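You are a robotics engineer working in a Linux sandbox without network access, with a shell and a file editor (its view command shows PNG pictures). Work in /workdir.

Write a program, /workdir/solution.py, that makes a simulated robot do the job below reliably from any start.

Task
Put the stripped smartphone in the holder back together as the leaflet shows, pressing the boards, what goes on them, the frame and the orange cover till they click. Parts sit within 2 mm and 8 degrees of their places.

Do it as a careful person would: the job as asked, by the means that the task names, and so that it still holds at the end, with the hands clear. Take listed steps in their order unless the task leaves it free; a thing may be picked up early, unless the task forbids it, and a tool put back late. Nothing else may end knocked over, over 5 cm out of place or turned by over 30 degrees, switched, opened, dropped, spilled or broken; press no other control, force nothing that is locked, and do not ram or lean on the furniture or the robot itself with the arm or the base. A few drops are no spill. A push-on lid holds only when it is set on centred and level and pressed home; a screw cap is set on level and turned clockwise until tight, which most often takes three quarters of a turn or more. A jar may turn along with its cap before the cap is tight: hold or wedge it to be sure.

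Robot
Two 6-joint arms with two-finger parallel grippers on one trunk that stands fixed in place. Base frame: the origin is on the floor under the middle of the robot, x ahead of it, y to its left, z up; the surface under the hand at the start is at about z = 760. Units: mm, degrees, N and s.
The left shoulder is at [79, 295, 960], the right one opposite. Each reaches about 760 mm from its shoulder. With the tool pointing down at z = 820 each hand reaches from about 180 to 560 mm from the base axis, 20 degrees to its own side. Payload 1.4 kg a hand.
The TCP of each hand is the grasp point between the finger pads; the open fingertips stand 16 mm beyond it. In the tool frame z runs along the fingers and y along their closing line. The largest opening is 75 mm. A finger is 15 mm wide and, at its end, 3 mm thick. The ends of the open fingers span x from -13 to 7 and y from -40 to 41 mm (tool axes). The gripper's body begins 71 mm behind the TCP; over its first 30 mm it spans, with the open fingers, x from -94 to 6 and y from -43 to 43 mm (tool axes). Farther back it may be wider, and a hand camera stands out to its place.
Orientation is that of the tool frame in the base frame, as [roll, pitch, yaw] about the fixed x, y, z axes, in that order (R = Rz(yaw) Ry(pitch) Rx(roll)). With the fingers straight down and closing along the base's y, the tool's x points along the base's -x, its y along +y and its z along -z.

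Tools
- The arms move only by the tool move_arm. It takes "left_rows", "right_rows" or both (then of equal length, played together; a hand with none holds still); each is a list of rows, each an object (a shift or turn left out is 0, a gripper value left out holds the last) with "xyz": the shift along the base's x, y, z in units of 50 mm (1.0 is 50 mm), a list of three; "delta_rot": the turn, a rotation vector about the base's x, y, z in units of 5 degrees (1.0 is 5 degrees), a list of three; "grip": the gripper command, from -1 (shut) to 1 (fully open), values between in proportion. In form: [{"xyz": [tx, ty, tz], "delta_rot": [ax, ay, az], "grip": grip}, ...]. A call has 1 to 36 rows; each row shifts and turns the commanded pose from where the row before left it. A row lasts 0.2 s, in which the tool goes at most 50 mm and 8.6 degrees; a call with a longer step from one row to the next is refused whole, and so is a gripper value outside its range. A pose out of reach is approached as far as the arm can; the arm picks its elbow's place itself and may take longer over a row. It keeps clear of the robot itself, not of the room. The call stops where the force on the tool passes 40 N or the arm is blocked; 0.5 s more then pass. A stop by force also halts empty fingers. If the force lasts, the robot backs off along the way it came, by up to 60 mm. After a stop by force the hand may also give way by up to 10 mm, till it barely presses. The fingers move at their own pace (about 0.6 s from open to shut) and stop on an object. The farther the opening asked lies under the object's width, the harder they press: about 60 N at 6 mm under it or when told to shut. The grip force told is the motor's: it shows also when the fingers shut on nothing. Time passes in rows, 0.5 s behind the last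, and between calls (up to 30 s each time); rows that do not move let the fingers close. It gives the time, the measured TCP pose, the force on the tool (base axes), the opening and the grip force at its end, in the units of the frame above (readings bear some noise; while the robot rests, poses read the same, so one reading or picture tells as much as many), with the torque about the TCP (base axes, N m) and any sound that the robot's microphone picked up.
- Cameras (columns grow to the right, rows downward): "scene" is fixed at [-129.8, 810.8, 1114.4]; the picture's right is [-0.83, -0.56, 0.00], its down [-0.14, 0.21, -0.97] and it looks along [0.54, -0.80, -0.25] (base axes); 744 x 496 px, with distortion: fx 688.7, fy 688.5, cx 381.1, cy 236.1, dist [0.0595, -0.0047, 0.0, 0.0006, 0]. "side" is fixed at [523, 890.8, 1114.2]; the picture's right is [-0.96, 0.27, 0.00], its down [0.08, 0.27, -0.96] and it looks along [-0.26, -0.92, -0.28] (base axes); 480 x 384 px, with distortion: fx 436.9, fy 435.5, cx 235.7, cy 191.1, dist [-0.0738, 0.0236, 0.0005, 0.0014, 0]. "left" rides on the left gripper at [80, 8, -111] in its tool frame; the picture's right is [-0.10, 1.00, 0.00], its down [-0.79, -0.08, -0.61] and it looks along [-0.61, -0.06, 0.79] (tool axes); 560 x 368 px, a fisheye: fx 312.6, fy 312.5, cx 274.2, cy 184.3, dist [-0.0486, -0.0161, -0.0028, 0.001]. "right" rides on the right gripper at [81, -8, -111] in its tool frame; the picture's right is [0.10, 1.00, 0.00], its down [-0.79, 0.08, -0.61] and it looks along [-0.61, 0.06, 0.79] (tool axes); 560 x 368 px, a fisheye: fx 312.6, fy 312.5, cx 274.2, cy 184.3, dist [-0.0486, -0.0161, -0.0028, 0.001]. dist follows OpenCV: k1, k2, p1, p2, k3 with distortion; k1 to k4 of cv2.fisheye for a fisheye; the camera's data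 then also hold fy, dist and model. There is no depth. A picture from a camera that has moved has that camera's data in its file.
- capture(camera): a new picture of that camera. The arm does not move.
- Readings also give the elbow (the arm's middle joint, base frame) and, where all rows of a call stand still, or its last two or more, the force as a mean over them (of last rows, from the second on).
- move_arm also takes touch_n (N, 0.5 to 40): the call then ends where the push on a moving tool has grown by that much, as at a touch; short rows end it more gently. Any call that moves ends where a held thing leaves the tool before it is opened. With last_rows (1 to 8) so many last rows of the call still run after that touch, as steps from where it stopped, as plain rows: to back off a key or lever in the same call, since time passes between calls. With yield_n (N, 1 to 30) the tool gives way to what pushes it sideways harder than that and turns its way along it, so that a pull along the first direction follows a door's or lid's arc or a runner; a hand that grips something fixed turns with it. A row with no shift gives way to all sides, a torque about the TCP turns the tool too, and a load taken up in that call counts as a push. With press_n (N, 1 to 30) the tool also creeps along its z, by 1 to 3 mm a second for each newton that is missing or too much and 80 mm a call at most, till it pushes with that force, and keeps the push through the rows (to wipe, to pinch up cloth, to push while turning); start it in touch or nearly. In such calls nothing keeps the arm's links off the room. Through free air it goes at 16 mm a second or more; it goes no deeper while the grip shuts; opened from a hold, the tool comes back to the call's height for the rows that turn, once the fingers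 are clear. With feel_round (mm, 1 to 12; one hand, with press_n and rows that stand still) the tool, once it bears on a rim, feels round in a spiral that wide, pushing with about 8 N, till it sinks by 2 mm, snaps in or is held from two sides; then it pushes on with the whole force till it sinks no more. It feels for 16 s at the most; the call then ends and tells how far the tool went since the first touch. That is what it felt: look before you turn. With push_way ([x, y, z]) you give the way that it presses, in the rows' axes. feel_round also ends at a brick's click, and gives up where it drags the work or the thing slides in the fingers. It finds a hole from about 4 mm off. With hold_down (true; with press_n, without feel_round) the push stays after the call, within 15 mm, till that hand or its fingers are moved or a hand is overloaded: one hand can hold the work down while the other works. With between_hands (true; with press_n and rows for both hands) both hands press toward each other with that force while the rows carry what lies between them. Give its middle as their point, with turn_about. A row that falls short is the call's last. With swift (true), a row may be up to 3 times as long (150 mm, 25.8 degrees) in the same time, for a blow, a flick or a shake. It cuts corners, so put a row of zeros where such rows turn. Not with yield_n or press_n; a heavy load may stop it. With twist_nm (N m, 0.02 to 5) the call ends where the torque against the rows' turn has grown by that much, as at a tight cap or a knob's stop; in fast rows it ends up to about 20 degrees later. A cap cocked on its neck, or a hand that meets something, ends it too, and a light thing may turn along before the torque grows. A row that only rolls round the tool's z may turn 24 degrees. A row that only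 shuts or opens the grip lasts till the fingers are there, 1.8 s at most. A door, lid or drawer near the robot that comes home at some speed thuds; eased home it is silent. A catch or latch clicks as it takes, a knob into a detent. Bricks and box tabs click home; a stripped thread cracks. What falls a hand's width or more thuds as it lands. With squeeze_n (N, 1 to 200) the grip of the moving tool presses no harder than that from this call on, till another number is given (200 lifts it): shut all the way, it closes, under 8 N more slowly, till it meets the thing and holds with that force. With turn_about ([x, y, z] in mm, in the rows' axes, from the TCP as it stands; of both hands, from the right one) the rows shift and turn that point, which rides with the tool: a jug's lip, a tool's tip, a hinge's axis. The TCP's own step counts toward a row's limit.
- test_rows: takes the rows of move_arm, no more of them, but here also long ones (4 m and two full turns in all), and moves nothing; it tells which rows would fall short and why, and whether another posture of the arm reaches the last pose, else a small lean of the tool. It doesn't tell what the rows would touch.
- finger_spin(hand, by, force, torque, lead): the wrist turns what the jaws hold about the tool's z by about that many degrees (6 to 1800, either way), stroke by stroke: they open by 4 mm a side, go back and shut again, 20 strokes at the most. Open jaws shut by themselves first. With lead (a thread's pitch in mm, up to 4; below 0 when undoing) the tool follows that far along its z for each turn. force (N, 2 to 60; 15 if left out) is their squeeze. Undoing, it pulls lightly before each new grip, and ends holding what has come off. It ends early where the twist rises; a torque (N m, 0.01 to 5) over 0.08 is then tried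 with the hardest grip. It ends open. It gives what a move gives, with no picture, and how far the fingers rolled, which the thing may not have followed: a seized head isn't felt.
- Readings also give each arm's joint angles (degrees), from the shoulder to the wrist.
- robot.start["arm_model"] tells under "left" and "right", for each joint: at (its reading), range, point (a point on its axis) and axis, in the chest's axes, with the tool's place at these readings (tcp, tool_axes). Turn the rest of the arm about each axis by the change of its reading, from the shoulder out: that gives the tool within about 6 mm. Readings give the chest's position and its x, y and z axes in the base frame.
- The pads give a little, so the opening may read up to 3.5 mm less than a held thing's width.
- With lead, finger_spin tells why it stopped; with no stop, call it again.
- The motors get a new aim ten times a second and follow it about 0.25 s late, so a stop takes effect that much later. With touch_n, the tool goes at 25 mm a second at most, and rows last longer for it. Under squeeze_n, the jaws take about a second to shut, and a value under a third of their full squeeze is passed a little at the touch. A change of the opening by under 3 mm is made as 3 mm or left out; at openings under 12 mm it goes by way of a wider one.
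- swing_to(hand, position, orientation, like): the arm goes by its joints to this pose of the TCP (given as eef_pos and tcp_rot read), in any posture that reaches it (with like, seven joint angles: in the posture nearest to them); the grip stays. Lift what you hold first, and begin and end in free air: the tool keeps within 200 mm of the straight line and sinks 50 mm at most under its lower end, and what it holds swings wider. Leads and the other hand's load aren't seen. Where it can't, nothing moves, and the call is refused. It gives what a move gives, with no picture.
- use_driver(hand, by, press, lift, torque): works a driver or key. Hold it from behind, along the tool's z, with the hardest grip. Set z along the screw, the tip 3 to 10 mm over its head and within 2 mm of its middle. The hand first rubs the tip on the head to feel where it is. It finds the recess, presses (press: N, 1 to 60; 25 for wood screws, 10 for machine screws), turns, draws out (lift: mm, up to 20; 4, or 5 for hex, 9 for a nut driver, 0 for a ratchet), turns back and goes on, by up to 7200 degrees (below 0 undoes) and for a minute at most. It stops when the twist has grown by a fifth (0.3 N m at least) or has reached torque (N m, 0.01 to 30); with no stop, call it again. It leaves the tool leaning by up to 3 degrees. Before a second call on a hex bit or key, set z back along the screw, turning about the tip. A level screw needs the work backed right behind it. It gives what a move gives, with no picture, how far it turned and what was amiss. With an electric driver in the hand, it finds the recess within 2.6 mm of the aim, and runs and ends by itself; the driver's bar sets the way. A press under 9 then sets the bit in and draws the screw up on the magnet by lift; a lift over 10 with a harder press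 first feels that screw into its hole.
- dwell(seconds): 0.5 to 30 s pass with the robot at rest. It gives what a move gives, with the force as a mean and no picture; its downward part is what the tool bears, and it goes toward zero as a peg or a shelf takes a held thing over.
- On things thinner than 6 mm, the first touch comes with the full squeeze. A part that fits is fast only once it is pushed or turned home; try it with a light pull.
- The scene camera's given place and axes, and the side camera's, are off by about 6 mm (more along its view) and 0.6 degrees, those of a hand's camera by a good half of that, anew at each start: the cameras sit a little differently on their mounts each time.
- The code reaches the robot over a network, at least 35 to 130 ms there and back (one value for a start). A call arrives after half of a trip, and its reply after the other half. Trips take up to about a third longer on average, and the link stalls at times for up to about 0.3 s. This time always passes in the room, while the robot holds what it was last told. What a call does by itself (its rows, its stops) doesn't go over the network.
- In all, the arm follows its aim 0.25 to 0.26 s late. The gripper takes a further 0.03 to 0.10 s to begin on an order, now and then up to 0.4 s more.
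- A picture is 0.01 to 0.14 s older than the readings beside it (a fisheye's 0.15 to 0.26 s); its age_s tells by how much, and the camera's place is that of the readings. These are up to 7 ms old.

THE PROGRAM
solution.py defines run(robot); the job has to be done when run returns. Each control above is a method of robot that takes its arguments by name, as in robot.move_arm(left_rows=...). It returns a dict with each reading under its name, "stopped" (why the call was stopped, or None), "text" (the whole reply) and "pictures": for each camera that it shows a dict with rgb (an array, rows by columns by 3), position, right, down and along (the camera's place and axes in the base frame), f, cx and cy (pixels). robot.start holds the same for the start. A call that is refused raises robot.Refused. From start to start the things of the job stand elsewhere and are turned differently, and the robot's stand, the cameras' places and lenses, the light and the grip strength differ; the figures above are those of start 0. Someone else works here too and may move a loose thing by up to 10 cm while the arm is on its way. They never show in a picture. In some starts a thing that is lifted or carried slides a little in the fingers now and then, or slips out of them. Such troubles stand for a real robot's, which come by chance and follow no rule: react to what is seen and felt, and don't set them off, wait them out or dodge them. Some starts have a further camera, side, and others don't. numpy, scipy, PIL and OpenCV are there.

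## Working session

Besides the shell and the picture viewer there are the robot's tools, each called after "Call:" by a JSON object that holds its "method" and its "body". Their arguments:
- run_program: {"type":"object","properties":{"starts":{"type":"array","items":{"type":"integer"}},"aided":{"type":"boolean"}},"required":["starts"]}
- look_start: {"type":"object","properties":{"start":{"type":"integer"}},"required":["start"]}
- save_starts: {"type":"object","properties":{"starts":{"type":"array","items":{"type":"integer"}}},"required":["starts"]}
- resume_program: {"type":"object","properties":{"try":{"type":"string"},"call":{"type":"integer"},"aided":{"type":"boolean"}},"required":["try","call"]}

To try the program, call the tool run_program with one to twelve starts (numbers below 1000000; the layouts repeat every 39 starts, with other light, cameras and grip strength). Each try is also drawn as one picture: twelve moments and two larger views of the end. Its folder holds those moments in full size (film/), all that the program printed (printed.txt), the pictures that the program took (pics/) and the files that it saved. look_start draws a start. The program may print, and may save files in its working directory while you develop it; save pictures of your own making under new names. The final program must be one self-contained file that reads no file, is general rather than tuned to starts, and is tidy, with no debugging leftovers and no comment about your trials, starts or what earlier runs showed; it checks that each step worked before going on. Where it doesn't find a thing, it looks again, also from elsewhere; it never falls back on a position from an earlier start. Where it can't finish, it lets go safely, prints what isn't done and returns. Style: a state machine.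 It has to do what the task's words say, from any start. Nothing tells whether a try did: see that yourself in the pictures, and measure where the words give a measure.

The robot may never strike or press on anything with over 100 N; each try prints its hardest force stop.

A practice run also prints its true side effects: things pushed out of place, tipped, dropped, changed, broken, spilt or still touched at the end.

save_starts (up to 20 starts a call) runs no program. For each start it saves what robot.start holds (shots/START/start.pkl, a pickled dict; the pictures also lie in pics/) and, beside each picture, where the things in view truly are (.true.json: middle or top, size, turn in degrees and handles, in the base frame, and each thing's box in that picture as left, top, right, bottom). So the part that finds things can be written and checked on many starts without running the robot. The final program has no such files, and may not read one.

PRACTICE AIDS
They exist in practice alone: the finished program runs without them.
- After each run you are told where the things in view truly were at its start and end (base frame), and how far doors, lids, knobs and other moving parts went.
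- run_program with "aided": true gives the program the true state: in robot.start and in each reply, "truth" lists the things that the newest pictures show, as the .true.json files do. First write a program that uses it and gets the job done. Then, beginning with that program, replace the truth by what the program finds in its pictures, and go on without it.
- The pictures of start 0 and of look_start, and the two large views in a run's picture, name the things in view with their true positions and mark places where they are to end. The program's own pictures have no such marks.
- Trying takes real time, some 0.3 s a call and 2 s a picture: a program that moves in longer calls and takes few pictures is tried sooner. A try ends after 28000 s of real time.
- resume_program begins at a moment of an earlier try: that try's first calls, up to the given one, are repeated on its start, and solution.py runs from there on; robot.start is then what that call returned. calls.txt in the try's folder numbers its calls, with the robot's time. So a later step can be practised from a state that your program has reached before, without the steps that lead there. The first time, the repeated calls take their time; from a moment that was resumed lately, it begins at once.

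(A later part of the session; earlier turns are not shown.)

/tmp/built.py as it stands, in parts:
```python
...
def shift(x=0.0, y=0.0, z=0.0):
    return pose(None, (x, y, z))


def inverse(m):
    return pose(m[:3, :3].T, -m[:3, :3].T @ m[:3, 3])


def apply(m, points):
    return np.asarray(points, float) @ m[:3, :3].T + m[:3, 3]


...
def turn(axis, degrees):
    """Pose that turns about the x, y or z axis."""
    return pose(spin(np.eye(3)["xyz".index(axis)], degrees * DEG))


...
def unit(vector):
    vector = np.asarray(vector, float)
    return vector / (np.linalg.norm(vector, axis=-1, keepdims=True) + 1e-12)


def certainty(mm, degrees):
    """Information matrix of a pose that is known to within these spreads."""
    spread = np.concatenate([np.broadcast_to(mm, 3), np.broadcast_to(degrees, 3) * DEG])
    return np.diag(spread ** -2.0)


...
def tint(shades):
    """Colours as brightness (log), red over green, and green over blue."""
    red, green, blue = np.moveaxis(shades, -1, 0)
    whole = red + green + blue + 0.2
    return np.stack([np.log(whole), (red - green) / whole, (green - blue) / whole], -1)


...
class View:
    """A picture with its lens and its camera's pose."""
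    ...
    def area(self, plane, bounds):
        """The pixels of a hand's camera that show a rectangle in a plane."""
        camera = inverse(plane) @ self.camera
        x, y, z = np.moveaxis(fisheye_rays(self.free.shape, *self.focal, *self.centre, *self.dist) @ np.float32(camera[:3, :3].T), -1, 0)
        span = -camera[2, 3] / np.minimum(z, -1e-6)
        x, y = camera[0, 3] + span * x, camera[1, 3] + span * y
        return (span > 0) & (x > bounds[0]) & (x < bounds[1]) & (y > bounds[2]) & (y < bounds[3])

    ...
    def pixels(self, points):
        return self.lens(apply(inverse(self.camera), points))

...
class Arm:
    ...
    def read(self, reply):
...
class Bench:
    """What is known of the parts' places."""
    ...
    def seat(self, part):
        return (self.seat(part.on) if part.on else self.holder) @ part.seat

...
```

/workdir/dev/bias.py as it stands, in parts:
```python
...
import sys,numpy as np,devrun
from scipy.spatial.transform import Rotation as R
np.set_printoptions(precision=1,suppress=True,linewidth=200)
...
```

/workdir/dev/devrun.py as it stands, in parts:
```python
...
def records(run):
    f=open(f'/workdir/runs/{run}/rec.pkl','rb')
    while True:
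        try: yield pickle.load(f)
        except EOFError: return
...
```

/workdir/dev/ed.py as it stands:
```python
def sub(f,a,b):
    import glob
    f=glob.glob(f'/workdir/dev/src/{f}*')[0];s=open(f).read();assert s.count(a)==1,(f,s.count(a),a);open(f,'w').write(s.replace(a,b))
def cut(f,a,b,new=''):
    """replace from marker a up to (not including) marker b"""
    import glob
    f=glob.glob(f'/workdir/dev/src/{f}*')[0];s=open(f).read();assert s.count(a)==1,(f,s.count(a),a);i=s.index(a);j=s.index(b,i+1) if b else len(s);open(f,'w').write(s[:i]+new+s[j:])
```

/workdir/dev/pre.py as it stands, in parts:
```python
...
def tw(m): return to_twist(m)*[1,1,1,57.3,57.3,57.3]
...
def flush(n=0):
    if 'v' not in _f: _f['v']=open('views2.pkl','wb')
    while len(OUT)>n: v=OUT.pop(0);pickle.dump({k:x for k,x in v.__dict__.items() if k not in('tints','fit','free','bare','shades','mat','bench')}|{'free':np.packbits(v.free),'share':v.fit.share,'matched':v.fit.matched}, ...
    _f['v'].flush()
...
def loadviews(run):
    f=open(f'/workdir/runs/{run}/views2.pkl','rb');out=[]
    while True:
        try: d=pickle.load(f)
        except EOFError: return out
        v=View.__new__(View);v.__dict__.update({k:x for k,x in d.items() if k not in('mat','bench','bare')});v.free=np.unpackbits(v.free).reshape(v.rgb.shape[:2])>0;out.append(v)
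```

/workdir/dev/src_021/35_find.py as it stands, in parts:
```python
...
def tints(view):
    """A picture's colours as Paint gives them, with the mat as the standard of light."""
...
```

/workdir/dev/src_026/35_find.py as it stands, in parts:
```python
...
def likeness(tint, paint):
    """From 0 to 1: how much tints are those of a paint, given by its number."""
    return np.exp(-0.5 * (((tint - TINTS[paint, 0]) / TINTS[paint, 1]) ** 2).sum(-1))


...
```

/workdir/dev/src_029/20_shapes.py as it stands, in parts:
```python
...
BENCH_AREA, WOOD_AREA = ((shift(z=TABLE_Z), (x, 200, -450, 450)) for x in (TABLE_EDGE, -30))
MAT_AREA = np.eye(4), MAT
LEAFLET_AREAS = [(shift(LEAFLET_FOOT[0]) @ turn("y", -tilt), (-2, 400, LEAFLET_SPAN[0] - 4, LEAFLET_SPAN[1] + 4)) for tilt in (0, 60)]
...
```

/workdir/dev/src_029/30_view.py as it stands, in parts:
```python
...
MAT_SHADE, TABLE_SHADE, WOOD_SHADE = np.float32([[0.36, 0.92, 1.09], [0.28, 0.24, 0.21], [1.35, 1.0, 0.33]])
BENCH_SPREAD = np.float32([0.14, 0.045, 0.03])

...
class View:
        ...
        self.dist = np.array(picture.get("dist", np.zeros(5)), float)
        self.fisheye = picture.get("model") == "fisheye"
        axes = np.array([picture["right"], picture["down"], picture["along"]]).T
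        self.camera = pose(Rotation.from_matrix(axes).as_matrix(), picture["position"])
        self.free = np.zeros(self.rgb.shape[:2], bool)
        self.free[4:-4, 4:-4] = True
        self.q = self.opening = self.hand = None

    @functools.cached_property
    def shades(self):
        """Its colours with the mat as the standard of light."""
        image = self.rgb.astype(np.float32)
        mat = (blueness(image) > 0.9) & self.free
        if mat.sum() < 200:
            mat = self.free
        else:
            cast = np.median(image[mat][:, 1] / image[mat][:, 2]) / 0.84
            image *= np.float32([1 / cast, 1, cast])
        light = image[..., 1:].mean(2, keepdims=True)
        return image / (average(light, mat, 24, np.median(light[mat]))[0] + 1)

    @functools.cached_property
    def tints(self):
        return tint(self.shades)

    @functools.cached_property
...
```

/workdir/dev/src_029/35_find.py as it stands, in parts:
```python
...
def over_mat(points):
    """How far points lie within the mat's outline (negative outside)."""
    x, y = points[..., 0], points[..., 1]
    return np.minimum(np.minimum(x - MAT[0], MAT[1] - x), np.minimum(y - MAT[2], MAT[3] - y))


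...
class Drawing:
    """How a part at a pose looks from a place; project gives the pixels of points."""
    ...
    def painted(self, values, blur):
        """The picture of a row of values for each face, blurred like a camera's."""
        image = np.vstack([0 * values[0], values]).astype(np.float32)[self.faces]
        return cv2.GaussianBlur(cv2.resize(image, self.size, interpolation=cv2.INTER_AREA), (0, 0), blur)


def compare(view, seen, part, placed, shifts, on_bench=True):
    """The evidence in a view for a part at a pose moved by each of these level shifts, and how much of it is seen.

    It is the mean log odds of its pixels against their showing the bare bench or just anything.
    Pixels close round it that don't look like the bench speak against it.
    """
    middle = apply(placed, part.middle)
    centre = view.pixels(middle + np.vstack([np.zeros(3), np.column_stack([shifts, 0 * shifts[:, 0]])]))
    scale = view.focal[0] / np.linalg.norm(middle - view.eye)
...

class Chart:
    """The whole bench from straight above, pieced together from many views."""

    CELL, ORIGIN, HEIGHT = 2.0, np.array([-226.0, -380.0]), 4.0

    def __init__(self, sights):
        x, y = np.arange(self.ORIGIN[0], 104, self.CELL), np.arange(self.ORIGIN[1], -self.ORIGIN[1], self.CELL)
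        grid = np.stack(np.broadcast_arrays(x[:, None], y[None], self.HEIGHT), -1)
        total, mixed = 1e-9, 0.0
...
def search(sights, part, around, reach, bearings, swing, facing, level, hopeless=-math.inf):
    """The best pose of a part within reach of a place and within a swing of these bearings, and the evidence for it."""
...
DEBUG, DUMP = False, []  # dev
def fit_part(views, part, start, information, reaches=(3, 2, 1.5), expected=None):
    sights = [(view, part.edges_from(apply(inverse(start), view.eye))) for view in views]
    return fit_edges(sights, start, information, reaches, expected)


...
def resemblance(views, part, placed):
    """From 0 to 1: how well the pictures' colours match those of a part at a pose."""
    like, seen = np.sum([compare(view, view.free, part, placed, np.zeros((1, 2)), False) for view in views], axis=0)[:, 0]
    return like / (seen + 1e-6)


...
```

```bash
cd /workdir/dev; python - <<'E'
from ed import *
cut('35','def compare(view','class Chart:','''class Backdrop(enum.Enum):
    """What a part is seen against."""
    BENCH, PHONE, ANYTHING = range(3)


def compare(view, seen, part, placed, shifts, backdrop=Backdrop.BENCH):
    """The evidence in a view for a part at a pose moved by each of these shifts, and how much of it is seen.

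    It is the mean log odds of its pixels against their showing the backdrop; without one, their mean likeness.
    On the bench, pixels close round it that don't look like the bench speak against it.
    """
    middle, on_bench = apply(placed, part.middle), backdrop is Backdrop.BENCH
    centre = view.pixels(middle + np.pad(shifts, ((1, 0), (0, 3 - shifts.shape[1]))))
    scale = view.focal[0] / np.linalg.norm(middle - view.eye)
    drawing = Drawing(part, placed, view.eye, view.pixels, round(3 * scale) + 2)
    columns, rows = (start + np.arange(size) for start, size in zip(drawing.corner, drawing.size))
    bare, plain = view.bare if on_bench else (np.full_like(view.shades, 0.7), None)
    ground = bare.take(rows, 0, mode="clip").take(columns, 1, mode="clip")
    lit = np.clip((part.normals @ placed[2, :3] - 0.15) / 0.7, 0, 1)[:, None]
    shine = part.looks[:, 3:]
    aside = 0.19 - 0.12 * shine + (0.13 + 0.14 * shine) * cv2.mean(ground)[:3]      # the light on upright faces
    doubt = lit * (0.13 + 0.12 * shine) + (1 - lit) * 0.35 + 0.6 * lit * (1 - lit)
    image = drawing.painted(np.hstack([part.looks[:, :3] * (lit + (1 - lit) * aside), 0 * lit + 1, doubt]), 0.9)
    if over_mat(apply(placed, part.corners)).max() < 1 and over_mat(middle + unit(view.eye - middle)) > over_mat(middle):
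        image *= ~view.mat.take(rows, 0, mode="clip").take(columns, 1, mode="clip")[..., None]      # it lies behind the mat's edge
    share = image[..., 3:4]
    expected = tint(image[..., :3] + (1 - share) * ground)
    slope = cv2.magnitude(*(cv2.Sobel(expected, -1, *way, ksize=1) for way in ((1, 0), (0, 1))))
    spread = cv2.magnitude((image[..., 4:] + 0.15 * (1 - share)) * np.float32([1, 0.2, 0.14]), 0.3 * slope)
    stride = 1 + int(math.sqrt(share.sum() / 250))
    chosen = (rows[:, None] % stride == 0) & (columns % stride == 0)
    inner = chosen & (share[..., 0] > (0.4 if on_bench else 0.8))
    offsets = np.rint(centre[1:] - centre[0]).astype(int)

    def spots(where):
        v, u = np.nonzero(where)
        return np.ravel_multi_index((rows[v] + offsets[:, 1:], columns[u] + offsets[:, :1]), seen.shape, "clip")

    at = spots(inner)
    change, spread = view.tints.reshape(-1, 3).take(at, 0) - expected[inner], spread[inner]
    shown, count, clutter = seen.take(at), max(inner.sum(), 1), 0
    if backdrop is Backdrop.PHONE:      # the hand shades the phone, and the phone shines
        spread = spread * np.float32([SHADE, 1, 1])
        like = 0.45 * np.log(0.1 + likeness(change, spread) / spread.prod(1) / (150 + view.usual.take(at)))
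    elif on_bench:
        like = 0.45 * np.log(0.1 + likeness(change, spread) / spread.prod(1) / (150 + 3000 * plain.take(at)))
        outside = cv2.distanceTransform(np.uint8(share < 0.3), cv2.DIST_L2, 3)
        about = spots(chosen & (outside > 1.5) & (outside < 1.5 + 2.5 * scale))
        clutter = (1.0 if part.small else 0.4) * (seen.take(about) * np.maximum(1 - 3 * plain.take(about), 0)).sum(1)
    else:
        like = likeness(change, spread)
    return ((shown * like).sum(1) - clutter) / count, shown.sum(1) / count


SHADE = 1.5  # dev


''')
sub('35','np.zeros((1, 2)), False) for','np.zeros((1, 2)), Backdrop.ANYTHING) for')
sub('30','''    @functools.cached_property
    def mat(self):''','''    @functools.cached_property
    def usual(self):
        """How common each pixel's tint is on the holder and the phone."""
        cells = np.clip(np.rint((self.tints - (-1.6, -0.5, -0.4)) / TINT_CELL).astype(int), 0, 47)
        cells = np.ravel_multi_index(np.moveaxis(cells, -1, 0), (48,) * 3)
        counts = np.bincount(cells[self.free & self.area(*HOLDER_AREA)], minlength=48 ** 3).reshape((48,) * 3)
        return (78 / TINT_CELL.prod() / (counts.sum() + 1) * gaussian_filter(np.float32(counts), (3, 1, 1))).take(cells)

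    @functools.cached_property
    def mat(self):''')
sub('30','BENCH_SPREAD = np.float32([0.14, 0.045, 0.03])','BENCH_SPREAD, TINT_CELL = np.float32([[0.14, 0.045, 0.03], [0.08, 0.022, 0.017]])')
sub('10','from scipy.spatial','from scipy.ndimage import gaussian_filter\nfrom scipy.spatial')
sub('20','MAT_AREA = np.eye(4), MAT','MAT_AREA, HOLDER_AREA = (np.eye(4), MAT), (shift(z=FLOOR_Z), (-34, 34, -76, 76))')
open('src/35_find.py','a').write('''

def evidence_on_phone(views, part, placed, shifts=np.zeros((1, 3))):
    scores, shares = np.sum([compare(view, view.free, part, placed, shifts, Backdrop.PHONE) for view in views], axis=0)
    return scores / np.maximum(shares, 0.8)


def find_on_phone(views, part, expected, reach=9.0):
    """A part that lies as expected on the phone, or within reach of there and a little higher; gives its fit and a score."""
    step, swing = np.clip(min(part.half) / 3, 1.3, 3), min(15, 120 / part.radius)
    spread = step * np.arange(-(reach // step), reach // step + 1)
    shifts = np.array(list(itertools.product(spread, spread, (0, 1.2, 2.4, 4))))
    bearings = [bearing for bearing in swing * np.arange(-3, 4) if -180 < bearing * part.symmetry <= 180]
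    poses = [expected @ turn("z", bearing) for bearing in bearings]
    scores = np.array([evidence_on_phone(views, part, placed, shifts) for placed in poses])
    starts = [expected]
    for _ in range(3):
        i, j = np.unravel_index(scores.argmax(), scores.shape)
        starts.append(shift(*shifts[j]) @ poses[i])
        scores[max(i - 1, 0):i + 2, np.linalg.norm(shifts - shifts[j], axis=1) < 1.5 * step] = -math.inf
    fits = [fit_part(views, part, start, certainty(1.5, min(8, 100 / part.radius)), (3, 2, 1.5, 1.5)) for start in starts]
    scores = [evidence_on_phone(views, part, fit.pose)[0] + fit.share for fit in fits]
    if DEBUG: print([(round(s, 2), round(f.share, 2), tw(inverse(expected) @ f.pose).round(1).tolist()) for s, f in zip(scores, fits)])  # dev
    return fits[np.argmax(scores)], max(scores)
''')
E
sed -i "s/'bare','shades','mat','bench')/'bare','shades','mat','bench','usual')/" pre.py
cat > mkchk.py <<'E'
"""collects the pairs of views of each CHECK into /tmp/chk.pkl"""
from pre import *
import glob,re
out=[]
for d in sorted(glob.glob('/workdir/runs/'+sys.argv[1])):
    run=d.split('/')[-1];V=loadviews(run);T={};t=0
    for n,(name,kw,r) in enumerate(devrun.records(run)): t=r.get('t',t);T[n]=t
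    L=open(d+'/log.txt').read().split('== ')
    for a,b in zip(L,L[1:]):
        m=re.match(r'CHECK (.*) t ([\d.]+)',a)
        if m and 'check share' in a:
            t1=float(re.search(r' t ([\d.]+)',b)[1]);W=[v for v in V if float(m[2])<T[v.n]<=t1 and v.tag[1]==m[1]][:2]
            if len(W)==2: out.append((run,m[1],W,a.split('check ')[1].strip(),b.split()[0]))
pickle.dump([(a,b,[v.__dict__ for v in W],c,e) for a,b,W,c,e in out],open('/tmp/chk.pkl','wb'));print(len(out))
E
python mkchk.py '029*'
cat > t_chk.py <<'E'
from over import *
def load():
    D=pickle.load(open('/tmp/chk.pkl','rb'));out=[]
    for run,name,W,c,e in D:
        V=[]
        for d in W: v=View.__new__(View);v.__dict__.update(d);V.append(v)
        out.append((run,name,V,c,e))
    return out
B=Bench();PT={p.name:p for p in B.parts}
if __name__=='__main__':
    R=[];t0=time.time()
    for run,name,V,c,e in load():
        p=PT[name];g=B.seat(p);f,s=find_on_phone(V,p,g);R.append((name,run[-3:],V[0].n,s,f.share,tw(inverse(g)@f.pose),f.pose,c,e))
    pickle.dump(R,open('/tmp/chkres.pkl','wb'));print(time.time()-t0)
    for p in B.parts:
        X=[r for r in R if r[0]==p.name]
        ok=[r for r in X if np.abs(r[5][:2]).max()<1.3 and r[5][2]<1.9 and np.abs(r[5][3:5]).max()<6]
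        print(p.name,len(X),'near seat: score',np.sort([r[3] for r in ok])[[0,len(ok)//2,-1]] if ok else '','z',np.sort([r[5][2] for r in ok]).round(1))
        for r in X:
            if not any(r is k for k in ok): print('    ',r[1],r[2],f'{r[3]:.2f} {r[4]:.2f}',r[5].round(1),r[8])
E
python t_chk.py
```

```text
182
72.29624724388123
headphone module 16 near seat: score [0.48 0.84 1.01] z [-0.1 -0.   0.1  0.1  0.1  0.1  0.2  0.2  0.2  0.3  0.3]
     178 351 0.38 0.87 [ 4.8 -0.   2.2 -0.4 26.   1.2] RUB
     178 362 -0.14 0.54 [ 6.2 -0.7  1.9 -0.9  6.2  7.2] RUB
     178 376 -0.02 0.68 [ 2.1  2.2  5.2 -1.  19.  -2.1] NEXT
     180 214 0.73 0.67 [ 1.  -1.6  1.4 -9.7 -1.9 -0.3] RUB
     192 133 0.53 0.68 [  0.5   0.1   1.3  -0.8 -15.8  -1.5] RUB
selfie camera 21 near seat: score [0.84 1.08 1.15] z [0.2 0.2 0.2 0.3 0.4 0.5 0.5 0.7]
     174 232 1.13 0.90 [ 2.2 -1.4  3.  -0.3 -1.5  1. ] RUB
     174 246 0.91 0.74 [ 6.9 -2.   2.5 -0.8  1.6 11.1] RUB
     174 259 1.03 0.78 [  7.7   1.5   2.6   0.2   0.2 -29.1] NEXT
     178 435 1.13 0.93 [ 1.7  1.5  2.4  0.6 -0.3  1.6] RUB
     178 450 1.11 0.87 [2.1 5.6 2.4 3.6 0.6 3.8] NEXT
     180 274 1.06 0.88 [  0.8  -1.    1.6 -13.    0.8   2.6] RUB
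     180 289 -0.41 0.43 [ 6.3  8.7  0.5 15.2  3.3 -1.2] RUB
     180 302 -0.40 0.54 [-0.5  0.4 -1.6 -3.4 11.2 -2.9] NEXT
     192 211 0.96 0.84 [ 4.5 -3.9  2.5  1.4  0.8 -0.8] RUB
     192 222 0.50 0.55 [ 9.1 -6.8  3.8 10.2  2.3  0.4] RUB
     192 233 0.50 0.61 [  7.6  -6.4   4.1  13.2   3.7 -12.9] RUB
     192 248 0.15 0.36 [ 6.8 -5.5  4.   1.6  8.6  1.6] RUB
     192 268 -0.12 0.35 [ 7.5 -6.4  3.6 13.6 -2.1  2.2] PLAN
earpiece 18 near seat: score [0.81 1.1  1.38] z [-0.2 -0.  -0.   0.3  0.3  0.4  0.4  0.4  0.4  0.9  1.8]
     162 295 0.97 0.58 [ 3.  -2.6  2.4 -1.7 -1.3  1.2] EXAMINE
     174 347 1.23 0.58 [ 2.8 -0.3  1.4 -2.7 -5.4 -2. ] RUB
     174 363 1.20 0.60 [ 1.6 -0.   1.9 -5.6 -8.8  3.2] RUB
     174 378 1.07 0.57 [ 3.4 -0.3  2.   1.1 -7.4 -1. ] RUB
     174 398 1.18 0.59 [ 4.1 -0.1  1.9 -5.5 -9.8  4.1] PLAN
     192 406 0.51 0.59 [-7.3 -0.3  2.7 -0.3 14.7 12.6] RUB
     192 423 0.85 0.60 [-9.  -0.9  2.3 -0.3  0.7  6.6] NEXT
vibration motor 14 near seat: score [0.28 0.82 0.93] z [0.2 0.2 0.2 0.2 0.2 0.2 0.2 0.2 0.3 0.3 0.3 0.4]
     180 465 -0.30 0.34 [ 8.6  3.7  0.9 -5.7  1.8 -0. ] EXAMINE
     186 321 0.16 0.62 [ 1.5 -0.4 -0.1 -4.5 -4.6 15. ] RUB
charging board 6 near seat: score [-0.17 -0.05 -0.04] z [-0.5  0.2  0.2  0.4]
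     169 798 -0.24 0.38 [-0.3 -2.2  0.   3.1 -2.1  0.7] NEXT
     174 1432 0.10 0.53 [ 0.7 -9.6  3.7 -3.  -1.9  0. ] PRESS
logic board 8 near seat: score [-0.24 -0.1   0.23] z [-0.3 -0.2 -0.1 -0.1  0.2  1.   1.1  1.3]
sim reader 17 near seat: score [0.07 1.11 1.26] z [0.1 0.2 0.4 0.4 0.4 0.6 1.4 1.4 1.4 1.4 1.5 1.5 1.5 1.6 1.6 1.6]
     192 926 -0.08 0.43 [ 3.  -8.5  0.9  4.8 -3.9  1.5] EXAMINE
shield can 20 near seat: score [0.49 0.8  0.98] z [0.2 0.3 0.3 0.3 0.5 0.5 0.9 1.2 1.2 1.2 1.3 1.4 1.5 1.5 1.5 1.6 1.6 1.7]
     156 427 0.82 0.87 [ 1.8 -1.5  1.5  0.6  0.1 -0.9] RUB
     186 685 0.94 0.78 [ -1.2  -6.5   1.4  14.    1.3 -33.3] EXAMINE
wide camera 10 near seat: score [0.69 0.72 0.85] z [0.6 0.7 0.7 0.8 1.5 1.8 1.8]
     169 802 0.65 0.72 [-0.3 -2.   0.8 -9.9 -1.1 -1.5] PRESS
     174 1013 0.75 0.79 [-0.9 -0.4  2.2  1.1 -0.4 33.4] PRESS
     174 1496 0.81 0.75 [ 1.9 -0.4  0.5  3.  -7.2  2.9] NEXT
main camera 10 near seat: score [0.24 0.33 0.38] z [0.1 0.1 0.1 0.1 0.1 0.2 0.2 0.3 0.3 0.4]
loudspeaker 7 near seat: score [0.31 0.52 0.71] z [0.4 0.6 0.7 0.7 0.8 0.8 1.2]
battery 12 near seat: score [0.44 0.55 0.68] z [0.1 0.2 0.2 0.2 0.3 0.3 0.4 0.4 0.6 1.3 1.5]
     186 1323 0.75 0.79 [ 7.7 -0.8  3.4  0.5  2.3 -0.2] NEXT
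link strip 16 near seat: score [0.33 0.88 0.96] z [0.6 0.8 0.8 0.9 1.2 1.2 1.3 1.3 1.3 1.3 1.3 1.4 1.4 1.4 1.4]
     169 1015 0.60 0.73 [ 0.1 -1.5  0.9  0.4  0.2 -0.9] NEXT
connector clip 5 near seat: score [0.29 0.39 0.47] z [1.4 1.4 1.5 1.5 1.5]
mid frame 0 near seat: score  z []
rear cover 2 near seat: score [0.41 0.45 0.45] z [1.8 1.9]
```

```bash
cd /workdir/dev; wc -l src/*; cat src/40_arm.py
```

```text
   106 src/10_geometry.py
   109 src/20_shapes.py
   224 src/25_parts.py
   292 src/30_view.py
   335 src/35_find.py
   423 src/40_arm.py
   107 src/50_grasp.py
   267 src/60_plan.py
   580 src/70_job.py
  2443 total


# ---------------------------------------------------------------- an arm

class Trouble(Exception):
    """A step that didn't go as planned."""


class Dropped(Trouble):
    """The part has left the fingers."""


class Blocked(Trouble):
    """The hand has met something, or takes its own firm push for that; it has eased off."""


class Chain:
    """An arm's joints as its motors reckon them, in the base frame."""

    def __init__(self, start, name):
        model = start["arm_model"][name]
        chest = pose(np.array(start["chest axes"]).T, start["chest position"])
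        self.used = [i for i, (low, high) in enumerate(model["range"]) if high > low]
        self.zero = np.array(model["at"])[self.used] * DEG
        self.limits = np.array(model["range"])[self.used].T * DEG
        self.points = apply(chest, model["point"])[self.used]
        self.axes = unit(np.array(model["axis"]) @ chest[:3, :3].T)[self.used]
        self.tool = chest @ pose(np.array(model["tool_axes"]).T, model["tcp"])
        self.tool[:3, :3] = Rotation.from_matrix(self.tool[:3, :3]).as_matrix()

    def forward(self, q):
        """The tool's pose and its Jacobian."""
        rotation, place, axes, points = np.eye(3), np.zeros(3), [], []
        for axis, point, angle in zip(self.axes, self.points, q - self.zero):
            axes.append(rotation @ axis)
            points.append(rotation @ point + place)
            rotation = rotation @ spin(axis, angle)
            place = points[-1] - rotation @ point
        tool = pose(rotation, place) @ self.tool
        a, r = np.array(axes).T, (tool[:3, 3] - np.array(points)).T
        return tool, np.array([a[1] * r[2] - a[2] * r[1], a[2] * r[0] - a[0] * r[2], a[0] * r[1] - a[1] * r[0], *a])

    def guess(self, goal):
        """Rough joint angles for a pose; None where the arm is too short for it."""
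        upper, fore = np.linalg.norm(np.diff(self.points[1:4], axis=0), axis=1)
        shoulder = self.points[1] - self.points[0]
        x, y, z = apply(goal, WRIST) - self.points[0]
        bearing = math.atan2(y, x)
        pitch = math.atan2(goal[0, 2] * math.cos(bearing) + goal[1, 2] * math.sin(bearing), -goal[2, 2])
        out = math.hypot(x, y) - math.hypot(*shoulder[:2]) - WRIST_LINK * math.sin(pitch)
        up = z - shoulder[2] + WRIST_LINK * math.cos(pitch)
        span = math.hypot(out, up)
        if span > upper + fore + 2:
            return None
        bend = max(0.25, 2 * math.acos(min(1.0, span / (upper + fore))))
        raised = math.atan2(out, up) - bend / 2
        roll = (math.atan2(-goal[0, 1], goal[1, 1]) - bearing + math.pi) % (2 * math.pi) - math.pi
        return np.array([bearing * self.axes[0, 2], raised, bend + 0.25, math.pi - pitch - raised - bend - 0.25,
                         math.pi / 2, roll * self.axes[5, 2]])

    def solve(self, goal, q, margin=0.0):
        """Joint angles for a pose, sought from q on; None where it is out of reach."""
        weights, last = np.array([1, 1, 1, 200, 200, 200.0]), math.inf
        for count in range(60):
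            tool, jacobian = self.forward(q)
            miss = miss_between(tool, goal) * weights
            size = np.linalg.norm(miss)
            if size < 0.01:
                return q
            if count > 8 and size > 0.97 * last:
                break
            a, last = jacobian * weights[:, None], size
            change = np.linalg.solve(a.T @ a + np.eye(6) * (0.1 + 5 * size), a.T @ miss)
            q = np.clip(q + change * min(1, 0.5 / np.abs(change).max()), self.limits[0] + margin, self.limits[1] - margin)
        return None


class Arm:
    """One arm with its hand and camera. Poses are those of the true hand, in the mat frame.

    A Kalman filter learns from each picture of the bench how the true hand differs from the
    readings: the base's pose, joint offsets, sag, the tool's seat and the joints' passing play.
    """

    BASE, OFFSET, SAG, SEAT, PLAY = slice(0, 6), slice(6, 12), slice(12, 15), slice(15, 21), slice(21, 27)
    PLAY_SPREAD = np.array([0.16, 0.1, 0.12, 0.24, 0.2, 0.2]) * DEG
    KICK = np.array([0.3, 1.2, 0.7, 0.3, 0.3, 0.6]) * DEG       # a passing push of the aim that overcomes friction
    LEAST = np.array([0.03, 0.04, 0.08, 0.08, 0.08, 0.2]) * DEG     # smaller steps aren't worth a kick
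    STIFFNESS = np.array([80, 80, 80, 10, 10, 10.0]) * 1000     # N mm a radian

    def __init__(self, robot, name, sounds):
        self.robot, self.name, self.sounds = robot, name, sounds
        self.side = 1 if name == "left" else -1
        self.chain = Chain(robot.start, name)
        self.gripped = None     # the opening at which the fingers hold a part
        self.clicked = False
        self.read(robot.start)
        self.aim = self.q.copy()
        self.mount = inverse(self.reading) @ View(robot.start["pictures"][name]).camera
        self.base = np.eye(4)
        self.state = np.zeros(27)
        self.state[[4, 7]] = -0.8 * DEG, 0.65 * DEG
        self.spread = np.diag(np.concatenate([
            [20, 30, 5, 0.5 * DEG, 0.5 * DEG, 3 * DEG], np.array([1, 1, 1.5, 2.5, 2.5, 2.5]) * DEG,
            np.full(3, 0.7 * DEG), [0.5, 0.5, 0.5, 0.25 * DEG, 0.25 * DEG, 0.25 * DEG], self.PLAY_SPREAD]) ** 2)
        self.seen_at = self.q.copy()
        self.kick = self.KICK.copy()
        self.load = np.zeros(6)     # the part of the aim that makes the hand press
        self.rest = self.chain.solve(hand_pose((270, 340 * self.side, 1000), 10 * self.side), self.q)

    # -- where the hand is

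    def read(self, reply):
        self.reply = reply
        angles = Rotation.from_euler("xyz", reply[self.name + "_tcp_rot"], degrees=True)
        self.reading = pose(angles.as_matrix(), reply[self.name + "_eef_pos"])
        joints = np.array(reply[self.name + "_joint angles"])[self.chain.used] * DEG
        tool, jacobian = self.chain.forward(joints)
        weights = np.repeat([1 / 0.04, 1 / (0.035 * DEG)], 3)
        slopes = jacobian * weights[:, None]
        self.q = joints + np.linalg.solve(slopes.T @ slopes + np.eye(6) / (0.05 * DEG) ** 2,
                                          slopes.T @ (weights * miss_between(tool, self.reading)))
        self.force = np.array(reply.get(self.name + "_mean force", reply[self.name + "_force"]))
        self.opening, self.squeeze = reply[self.name + "_width"], reply[self.name + "_grasp_force"]
        heard = str(reply.get("heard"))
        self.sounds.update(snap=heard.count("snap"), pop=heard.count("pop"))
        if "snap" in heard or "pop" in heard:
            self.clicked = heard.rfind("snap") > heard.rfind("pop")

    def slack(self, q, state):
        """True joint angles less the read ones."""
        slack = state[self.OFFSET] + state[self.PLAY]
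        slack[1:4] += state[self.SAG] * [math.sin(q[1]) + math.sin(q[1] + q[2]) - 1.5,
                                        math.sin(q[1] + q[2]) - 0.8, math.cos(q[1] + q[2] + q[3]) + 0.9]
        return slack

    def hand_at(self, q, state=None):
        state = self.state if state is None else state
        tool = self.chain.forward(q + self.slack(q, state))[0]
        return from_twist(state[self.BASE]) @ self.base @ tool @ from_twist(state[self.SEAT])

    @property
    def hand(self):
        return self.hand_at(self.q)

    @property
    def shoulder(self):
        return apply(self.base, self.chain.points[0])

    def joints_for(self, hand, near=None, margin=2.0):
        """The readings at which the true hand has this pose, or None."""
        tool = inverse(from_twist(self.state[self.BASE]) @ self.base) @ hand @ inverse(from_twist(self.state[self.SEAT]))
        guess = self.chain.guess(tool)
        q = None if guess is None else self.chain.solve(tool, guess if near is None else near, -4 * DEG)
        if q is None:
            return None
        q = q - self.slack(q, self.state)
        low, high = self.chain.limits
        return q if np.all(q > low + margin * DEG) and np.all(q < high - margin * DEG) else None

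    def capture(self):
        """A picture from the hand's camera, with the readings that belong to it."""
        view = View(self.robot.capture(camera=self.name)["pictures"][self.name])
        view.q, view.opening = self.q, self.opening
        return view

    def inside(self, view):
        """A view as one of the hand's own frame, for looking at what the fingers hold."""
        view = copy.copy(view)
        view.camera = self.mount
        view.hide_hand(self.mount, 1)
        return view

    def locate(self, view, edges, cargo=()):
        """Finds the bench in a picture, learns from it, and gives the view its true camera pose."""
        if self.load.any():     # a hand that presses is bent, and teaches nothing
            known = self.state.copy(), self.spread.copy(), self.seen_at, self.load
            self.load = np.zeros(6)
            self.spread[self.PLAY, self.PLAY] += np.diag((2 * self.PLAY_SPREAD) ** 2)
            self.locate(view, edges, cargo)
            self.state, self.spread, self.seen_at, self.load = known
            return view
        kept = np.ones(27)
        kept[self.PLAY] = 0.9 * np.exp(-np.abs(view.q - self.seen_at) / (1.5 * DEG))
        self.state, self.spread, self.seen_at = self.state * kept, self.spread * np.outer(kept, kept), view.q
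        self.spread[self.PLAY, self.PLAY] += np.diag((1 - kept[self.PLAY] ** 2) * self.PLAY_SPREAD ** 2)
        hand = self.hand_at(view.q)
        view.camera = hand @ self.mount
        view.hide_hand(self.mount, 3, cargo)
        slopes = np.array([to_twist(hand @ inverse(self.hand_at(view.q, self.state + nudge))) / 1e-4
                           for nudge in 1e-4 * np.eye(27)]).T
        information = np.linalg.inv(slopes @ self.spread @ slopes.T)
        fit = fit_edges([(view, edges)], np.eye(4), information, (6, 4, 2.5, 1.5))
        if fit.share < 0.5 or np.trace(np.linalg.inv(information)[:3, :3]) > 10 ** 2:
            tries = [fit_edges([(view, edges)], guess, information, (10, 7, 4, 2.5, 1.5), np.eye(4))
                     for guess in find_bench(view)]
            fit = max([fit] + tries, key=lambda f: f.matched)
        view.fit = fit      # dev
        if fit.matched > 40 and fit.share > 0.3:
            gain = self.spread @ slopes.T @ information
            self.state = self.state + gain @ to_twist(fit.pose)
            self.spread = self.spread - gain @ (np.linalg.inv(information) - np.linalg.inv(fit.information)) @ gain.T
            self.spread = (self.spread + self.spread.T) / 2
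            view.camera = inverse(fit.pose) @ view.camera
            left = inverse(self.hand_at(view.q)) @ view.camera @ inverse(self.mount)
            self.state[self.SEAT] = to_twist(from_twist(self.state[self.SEAT]) @ left)
        view.hand = view.camera @ inverse(self.mount)
        return view

    def find_mount(self, views):
        """Learns from the fingers' outlines how the camera truly sits on the hand."""
        for view in views:
            view.camera = np.eye(4)
        sights = [(view, moved(finger_edges(view.opening), inverse(self.mount))) for view in views]
        tries = [fit_edges(sights, shift(x, y), certainty((2, 2, 4), 0.2), (8, 5, 3, 2, 1.5), np.eye(4))
                 for x in (-3, 0, 3) for y in (-3, 0, 3)]
        fit = max(tries, key=lambda f: f.matched)
        self.mount = self.mount @ inverse(fit.pose)
        return fit

    # -- room

    def clearance(self, hand, opening=FULL_OPENING):
        """How far the hand's body keeps from the bench, the leaflet and the robot's stand."""
        hull = apply(hand, HAND_HULL)
        near_holder = np.all(np.abs(hull[:, :2]) < np.array(HOLDER[:2]) + 30, axis=1)
        gaps = [(hull[:, 2] - np.where(near_holder, 32, 11)).min()]
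        hull = np.vstack([hull, apply(hand, finger_corners(opening, 1)), apply(hand, finger_corners(opening, -1))])
        aside = np.maximum(LEAFLET_SPAN[0] - hull[:, 1], hull[:, 1] - LEAFLET_SPAN[1]) - 25
        gaps.append(np.maximum((hull - LEAFLET_FOOT) @ LEAFLET_NORMAL, aside).min())
        return min(*gaps, self.from_stand(hull))

    def from_stand(self, points):
        """How far points keep from the robot's stand and shoulders."""
        points = apply(inverse(self.base), points)
        return min(np.maximum(points[:, 0] - STAND_FRONT, points[:, 2] - STAND_TOP).min() - 10,
                   np.linalg.norm(np.abs(points[:, :2]) - np.abs(self.chain.points[0, :2]), axis=1).min() - PILLAR)

    def reach(self, hand, opening=FULL_OPENING, near=None):
        """Joint angles for a pose that leaves the hand room, or None."""
        return self.joints_for(hand, near) if self.clearance(hand, opening) > 3 else None

    def above(self, q):
        """Postures that lead from this one up to the travelling height."""
        hand, postures = self.hand_at(q), []
        inward = unit((self.shoulder - hand[:3, 3]) * [1, 1, 0])
        while hand[2, 3] < TRAVEL_Z - 1:
            rise = min(TRAVEL_Z - hand[2, 3], 25.0)
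            for draw in (0, 0.3, 0.7, 1.5):
                higher = shift(*(rise * (UP + draw * inward))) @ hand
                found = self.joints_for(higher, postures[-1] if postures else q, 0.5)
                if found is not None and found[2] > min(q[2], 14 * DEG) - DEG:
                    break
            else:
                break
            hand = higher
            postures.append(found)
        return postures

    def passable(self, start, end):
        ends = [self.hand_at(start), self.hand_at(end)]
        hands = [self.hand_at(start + (end - start) * part) for part in np.linspace(0, 1, 14)[1:-1]]
        return (min(map(self.clearance, hands)) > min(15, *(self.clearance(hand) - 3 for hand in ends))
                and min(hand[2, 3] for hand in hands) > min(TRAVEL_Z, *(hand[2, 3] for hand in ends)) - 8)

    def route(self, end):
        """Postures that lead to a goal over everything on the bench."""
        out, back = [self.aim] + self.above(self.aim), [end] + self.above(end)
        ways = [[]]
        for part in (0.3, 0.6, 1.0):
            ways.append([q + part * (self.rest - q) * [0, 1, 1, 1, 1, 0] for q in (out[-1], back[-1])])
        for way in ways:
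            stops = [out[-1]] + way + [back[-1]]
            if all(self.passable(a, b) for a, b in zip(stops, stops[1:])):
                break
        return out[1:] + way + back[::-1]

    # -- moving

    def rows(self, path):
        tools = [self.chain.forward(q)[0] for q in [self.aim, *path]]
        return [{"xyz": ((b[:3, 3] - a[:3, 3]) / 50).tolist(),
                 "delta_rot": (to_vector(b[:3, :3] @ a[:3, :3].T) / (5 * DEG)).tolist()}
                for a, b in zip(tools, tools[1:])]

    def play(self, path, opening=None, **options):
        """Sends joint angles as rows."""
        rows = self.rows(path)
        if opening is not None:
            rows[0]["grip"] = float(np.clip(2 * opening / FULL_OPENING - 1, -1, 1))
        for chunk in np.array_split(rows, math.ceil(len(rows) / 36)):
            self.read(self.robot.move_arm(**{self.name + "_rows": list(chunk)}, **options))
            if self.reply["stopped"]:
                self.aim, self.load = self.q.copy(), np.zeros(6)
            if self.gripped and (self.opening < self.gripped - 2.5 or self.squeeze < 8 or "left the tool" in str(self.reply["stopped"])):
                self.aim, self.gripped = self.q.copy(), None
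                raise Dropped("the part slipped out of the fingers")
            if self.reply["stopped"]:
                return False
        self.aim = np.array(path[-1])
        return True

    def ramp(self, stops, speed=35.0, start=None):
        """Joint angles from the aim through these postures, in steps that a row can make."""
        path = []
        for start, end in zip([self.aim if start is None else start] + stops, stops):
            knots = [self.chain.forward(start + (end - start) * part)[0] for part in np.linspace(0, 1, 7)]
            steps = np.array([apart(a, b) for a, b in zip(knots, knots[1:])])
            count = max(1, math.ceil(6.3 * (steps / (speed, min(7.5, speed))).max()))
            path += [start + (end - start) * i / count for i in range(1, count + 1)]
        return path

    def travel(self, end, opening=None):
        """Goes to a posture through free air."""
        if end is None:
            raise Trouble(f"the {self.name} arm doesn't reach that far")
        for _ in range(3):
            path = self.ramp(self.route(end))
            way = np.sign(end - ([self.aim] + path)[max(len(path) - 3, 0)])
            went = self.play(path + [end + 0.7 * way * self.kick, end], opening)
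            if went and np.all(np.array(apart(self.hand, self.hand_at(end))) < (14, 3)):
                return
            self.aim = self.q.copy()
        raise Trouble(f"the {self.name} arm can't get to its goal")

    def slopes(self, point, q):
        """How a point of the hand moves, and the hand turns, with each joint."""
        jacobian = np.kron(np.eye(2), self.base[:3, :3]) @ self.chain.forward(q + self.slack(q, self.state))[1]
        jacobian[:3] += np.cross(jacobian[3:].T, self.hand_at(q)[:3, :3] @ point).T
        return jacobian

    def step(self, stops, speed=12.0, opening=None, first=()):
        """Moves through these postures, with a kick that frees the joints from friction."""
        end = stops[-1]
        change = end - ([self.q] + stops)[-2]
        way = np.sign(change) * (np.abs(change) > self.LEAST)
        path = self.ramp([*first, *(q + way * self.kick for q in self.ramp(stops, speed, self.q))])
        if not self.play(path + [end, end], opening):
            raise Blocked(f"the {self.name} hand met something")

    def line(self, goal, point=TIP):
        """Postures that carry a point of the hand straight to where it is in a pose."""
        start, stops = self.hand @ shift(*point), [self.q]
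        miss = miss_between(start, goal @ shift(*point))
        count = math.ceil(max(np.linalg.norm(miss[:3]) / 12, np.linalg.norm(miss[3:]) / (3 * DEG), 0.1))
        for part in np.arange(1, count + 1) / count:
            there = pose(from_vector(part * miss[3:]) @ start[:3, :3], start[:3, 3] + part * miss[:3])
            stops.append(self.joints_for(there @ shift(*-point), stops[-1], 1.0))
            if stops[-1] is None:
                raise Trouble(f"the {self.name} arm doesn't reach that far")
        return stops[1:]

    def glide(self, goal, point=TIP, speed=12.0, opening=None):
        self.aim = self.q.copy()
        self.step(self.line(goal, point), speed, opening)

    def servo(self, goal, mm, degrees=1.0, point=TIP, tries=10):
        """Brings a point of the hand to where it is in a pose near by; tells whether it got within the tolerance."""
        tolerance = np.concatenate([np.broadcast_to(mm, 3), np.broadcast_to(degrees, 3) * DEG])
        weights = tolerance[:3].min() / tolerance
        for count in range(tries + 1):
            miss = miss_between(self.hand @ shift(*point), goal @ shift(*point))
            self.aim = self.q.copy()
            self.count = count      # dev
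            if np.abs(miss / tolerance).max() < 1 + max(count - tries / 2, 0) / tries:
                return True
            if count == tries:
                return False
            if np.linalg.norm(miss[:3]) > 5 or np.linalg.norm(miss[3:]) > 2.5 * DEG:
                self.glide(goal, point)
                continue
            slopes = self.slopes(point, self.q) * weights[:, None]
            reluctance = np.diag(np.array([0.2, 0.3, 1, 0.6, 1, 0.8]) * (1 if count else 0.3) / DEG) ** 2
            change = np.linalg.solve(slopes.T @ slopes + reluctance, slopes.T @ (weights * miss))
            before = self.q
            self.step([self.aim + change * (0.7 if count else 0.9)])
            made, asked = (self.q - before) * np.sign(change), np.abs(change) > 1.5 * self.LEAST
            self.kick *= np.where(asked & (made < 0.2 * np.abs(change)), 1.08, 1)
            self.kick *= np.where(asked & (made > 1.5 * np.abs(change) + self.LEAST), 0.88, 1)
            self.kick = np.clip(self.kick, 0.6 * self.KICK, 1.7 * self.KICK)

    def land(self, drop, early, point=TIP):
        """Goes straight down onto what lies this far below, or up to so much higher, and stays lightly on it."""
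        self.aim, start = self.q.copy(), apply(self.hand, point)[2]
        self.step(self.line(shift(z=-drop - 3.5) @ self.hand, point), 3.0)
        for _ in range(3):
            if start - apply(self.hand, point)[2] < drop - early:       # friction has held the arm up
                self.play([self.aim + self.line(shift(z=-2) @ self.hand, point)[-1] - self.q] * 2)
        self.load = self.aim - self.q

    def bear(self, forces, point=TIP, stops=None):
        """Presses with these forces in turn at a point of the hand, which meanwhile passes through postures."""
        anchor, path = self.aim - self.load - self.q, []
        for force, q in zip(forces, stops or [self.q] * len(forces)):
            self.load = self.slopes(point, q)[:3].T @ force / self.STIFFNESS
            path.append(anchor + q + self.load)
        if not self.play(self.ramp(path) + path[-1:]):
            raise Blocked(f"the {self.name} hand met something")

    def ease(self):
        """Stops pressing and stays where it is."""
        self.load = np.zeros(6)
        for speed in (14, 4):       # the joints come back a little as the arm unbends
            self.play(self.ramp([self.q], speed))

    def lift(self, rise):
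        """Stops pressing and rises, straight or, where the arm is too short for that, towards the shoulder."""
        self.load = np.zeros(6)
        inward = unit((self.shoulder - self.hand[:3, 3]) * [1, 1, 0])
        goals = [shift(*(rise * (UP + draw * inward))) @ self.hand for draw in (0, 0.3, 0.8)]
        goal = next((goal for goal in goals if self.joints_for(goal, self.q, 1.0) is not None), goals[0])
        try:
            self.step(self.line(goal), 8, None, self.ramp([self.q]) + [self.q])
        except Blocked:
            self.step(self.line(goal), 4)

    def grip(self, opening, squeeze):
        self.gripped = None
        self.play([self.aim] * (2 + min(5, int(abs(opening - self.opening) / 3))), opening, squeeze_n=squeeze)

    def park(self):
        if np.abs(self.q - self.rest).max() > 3 * DEG:
            self.travel(self.rest)
```

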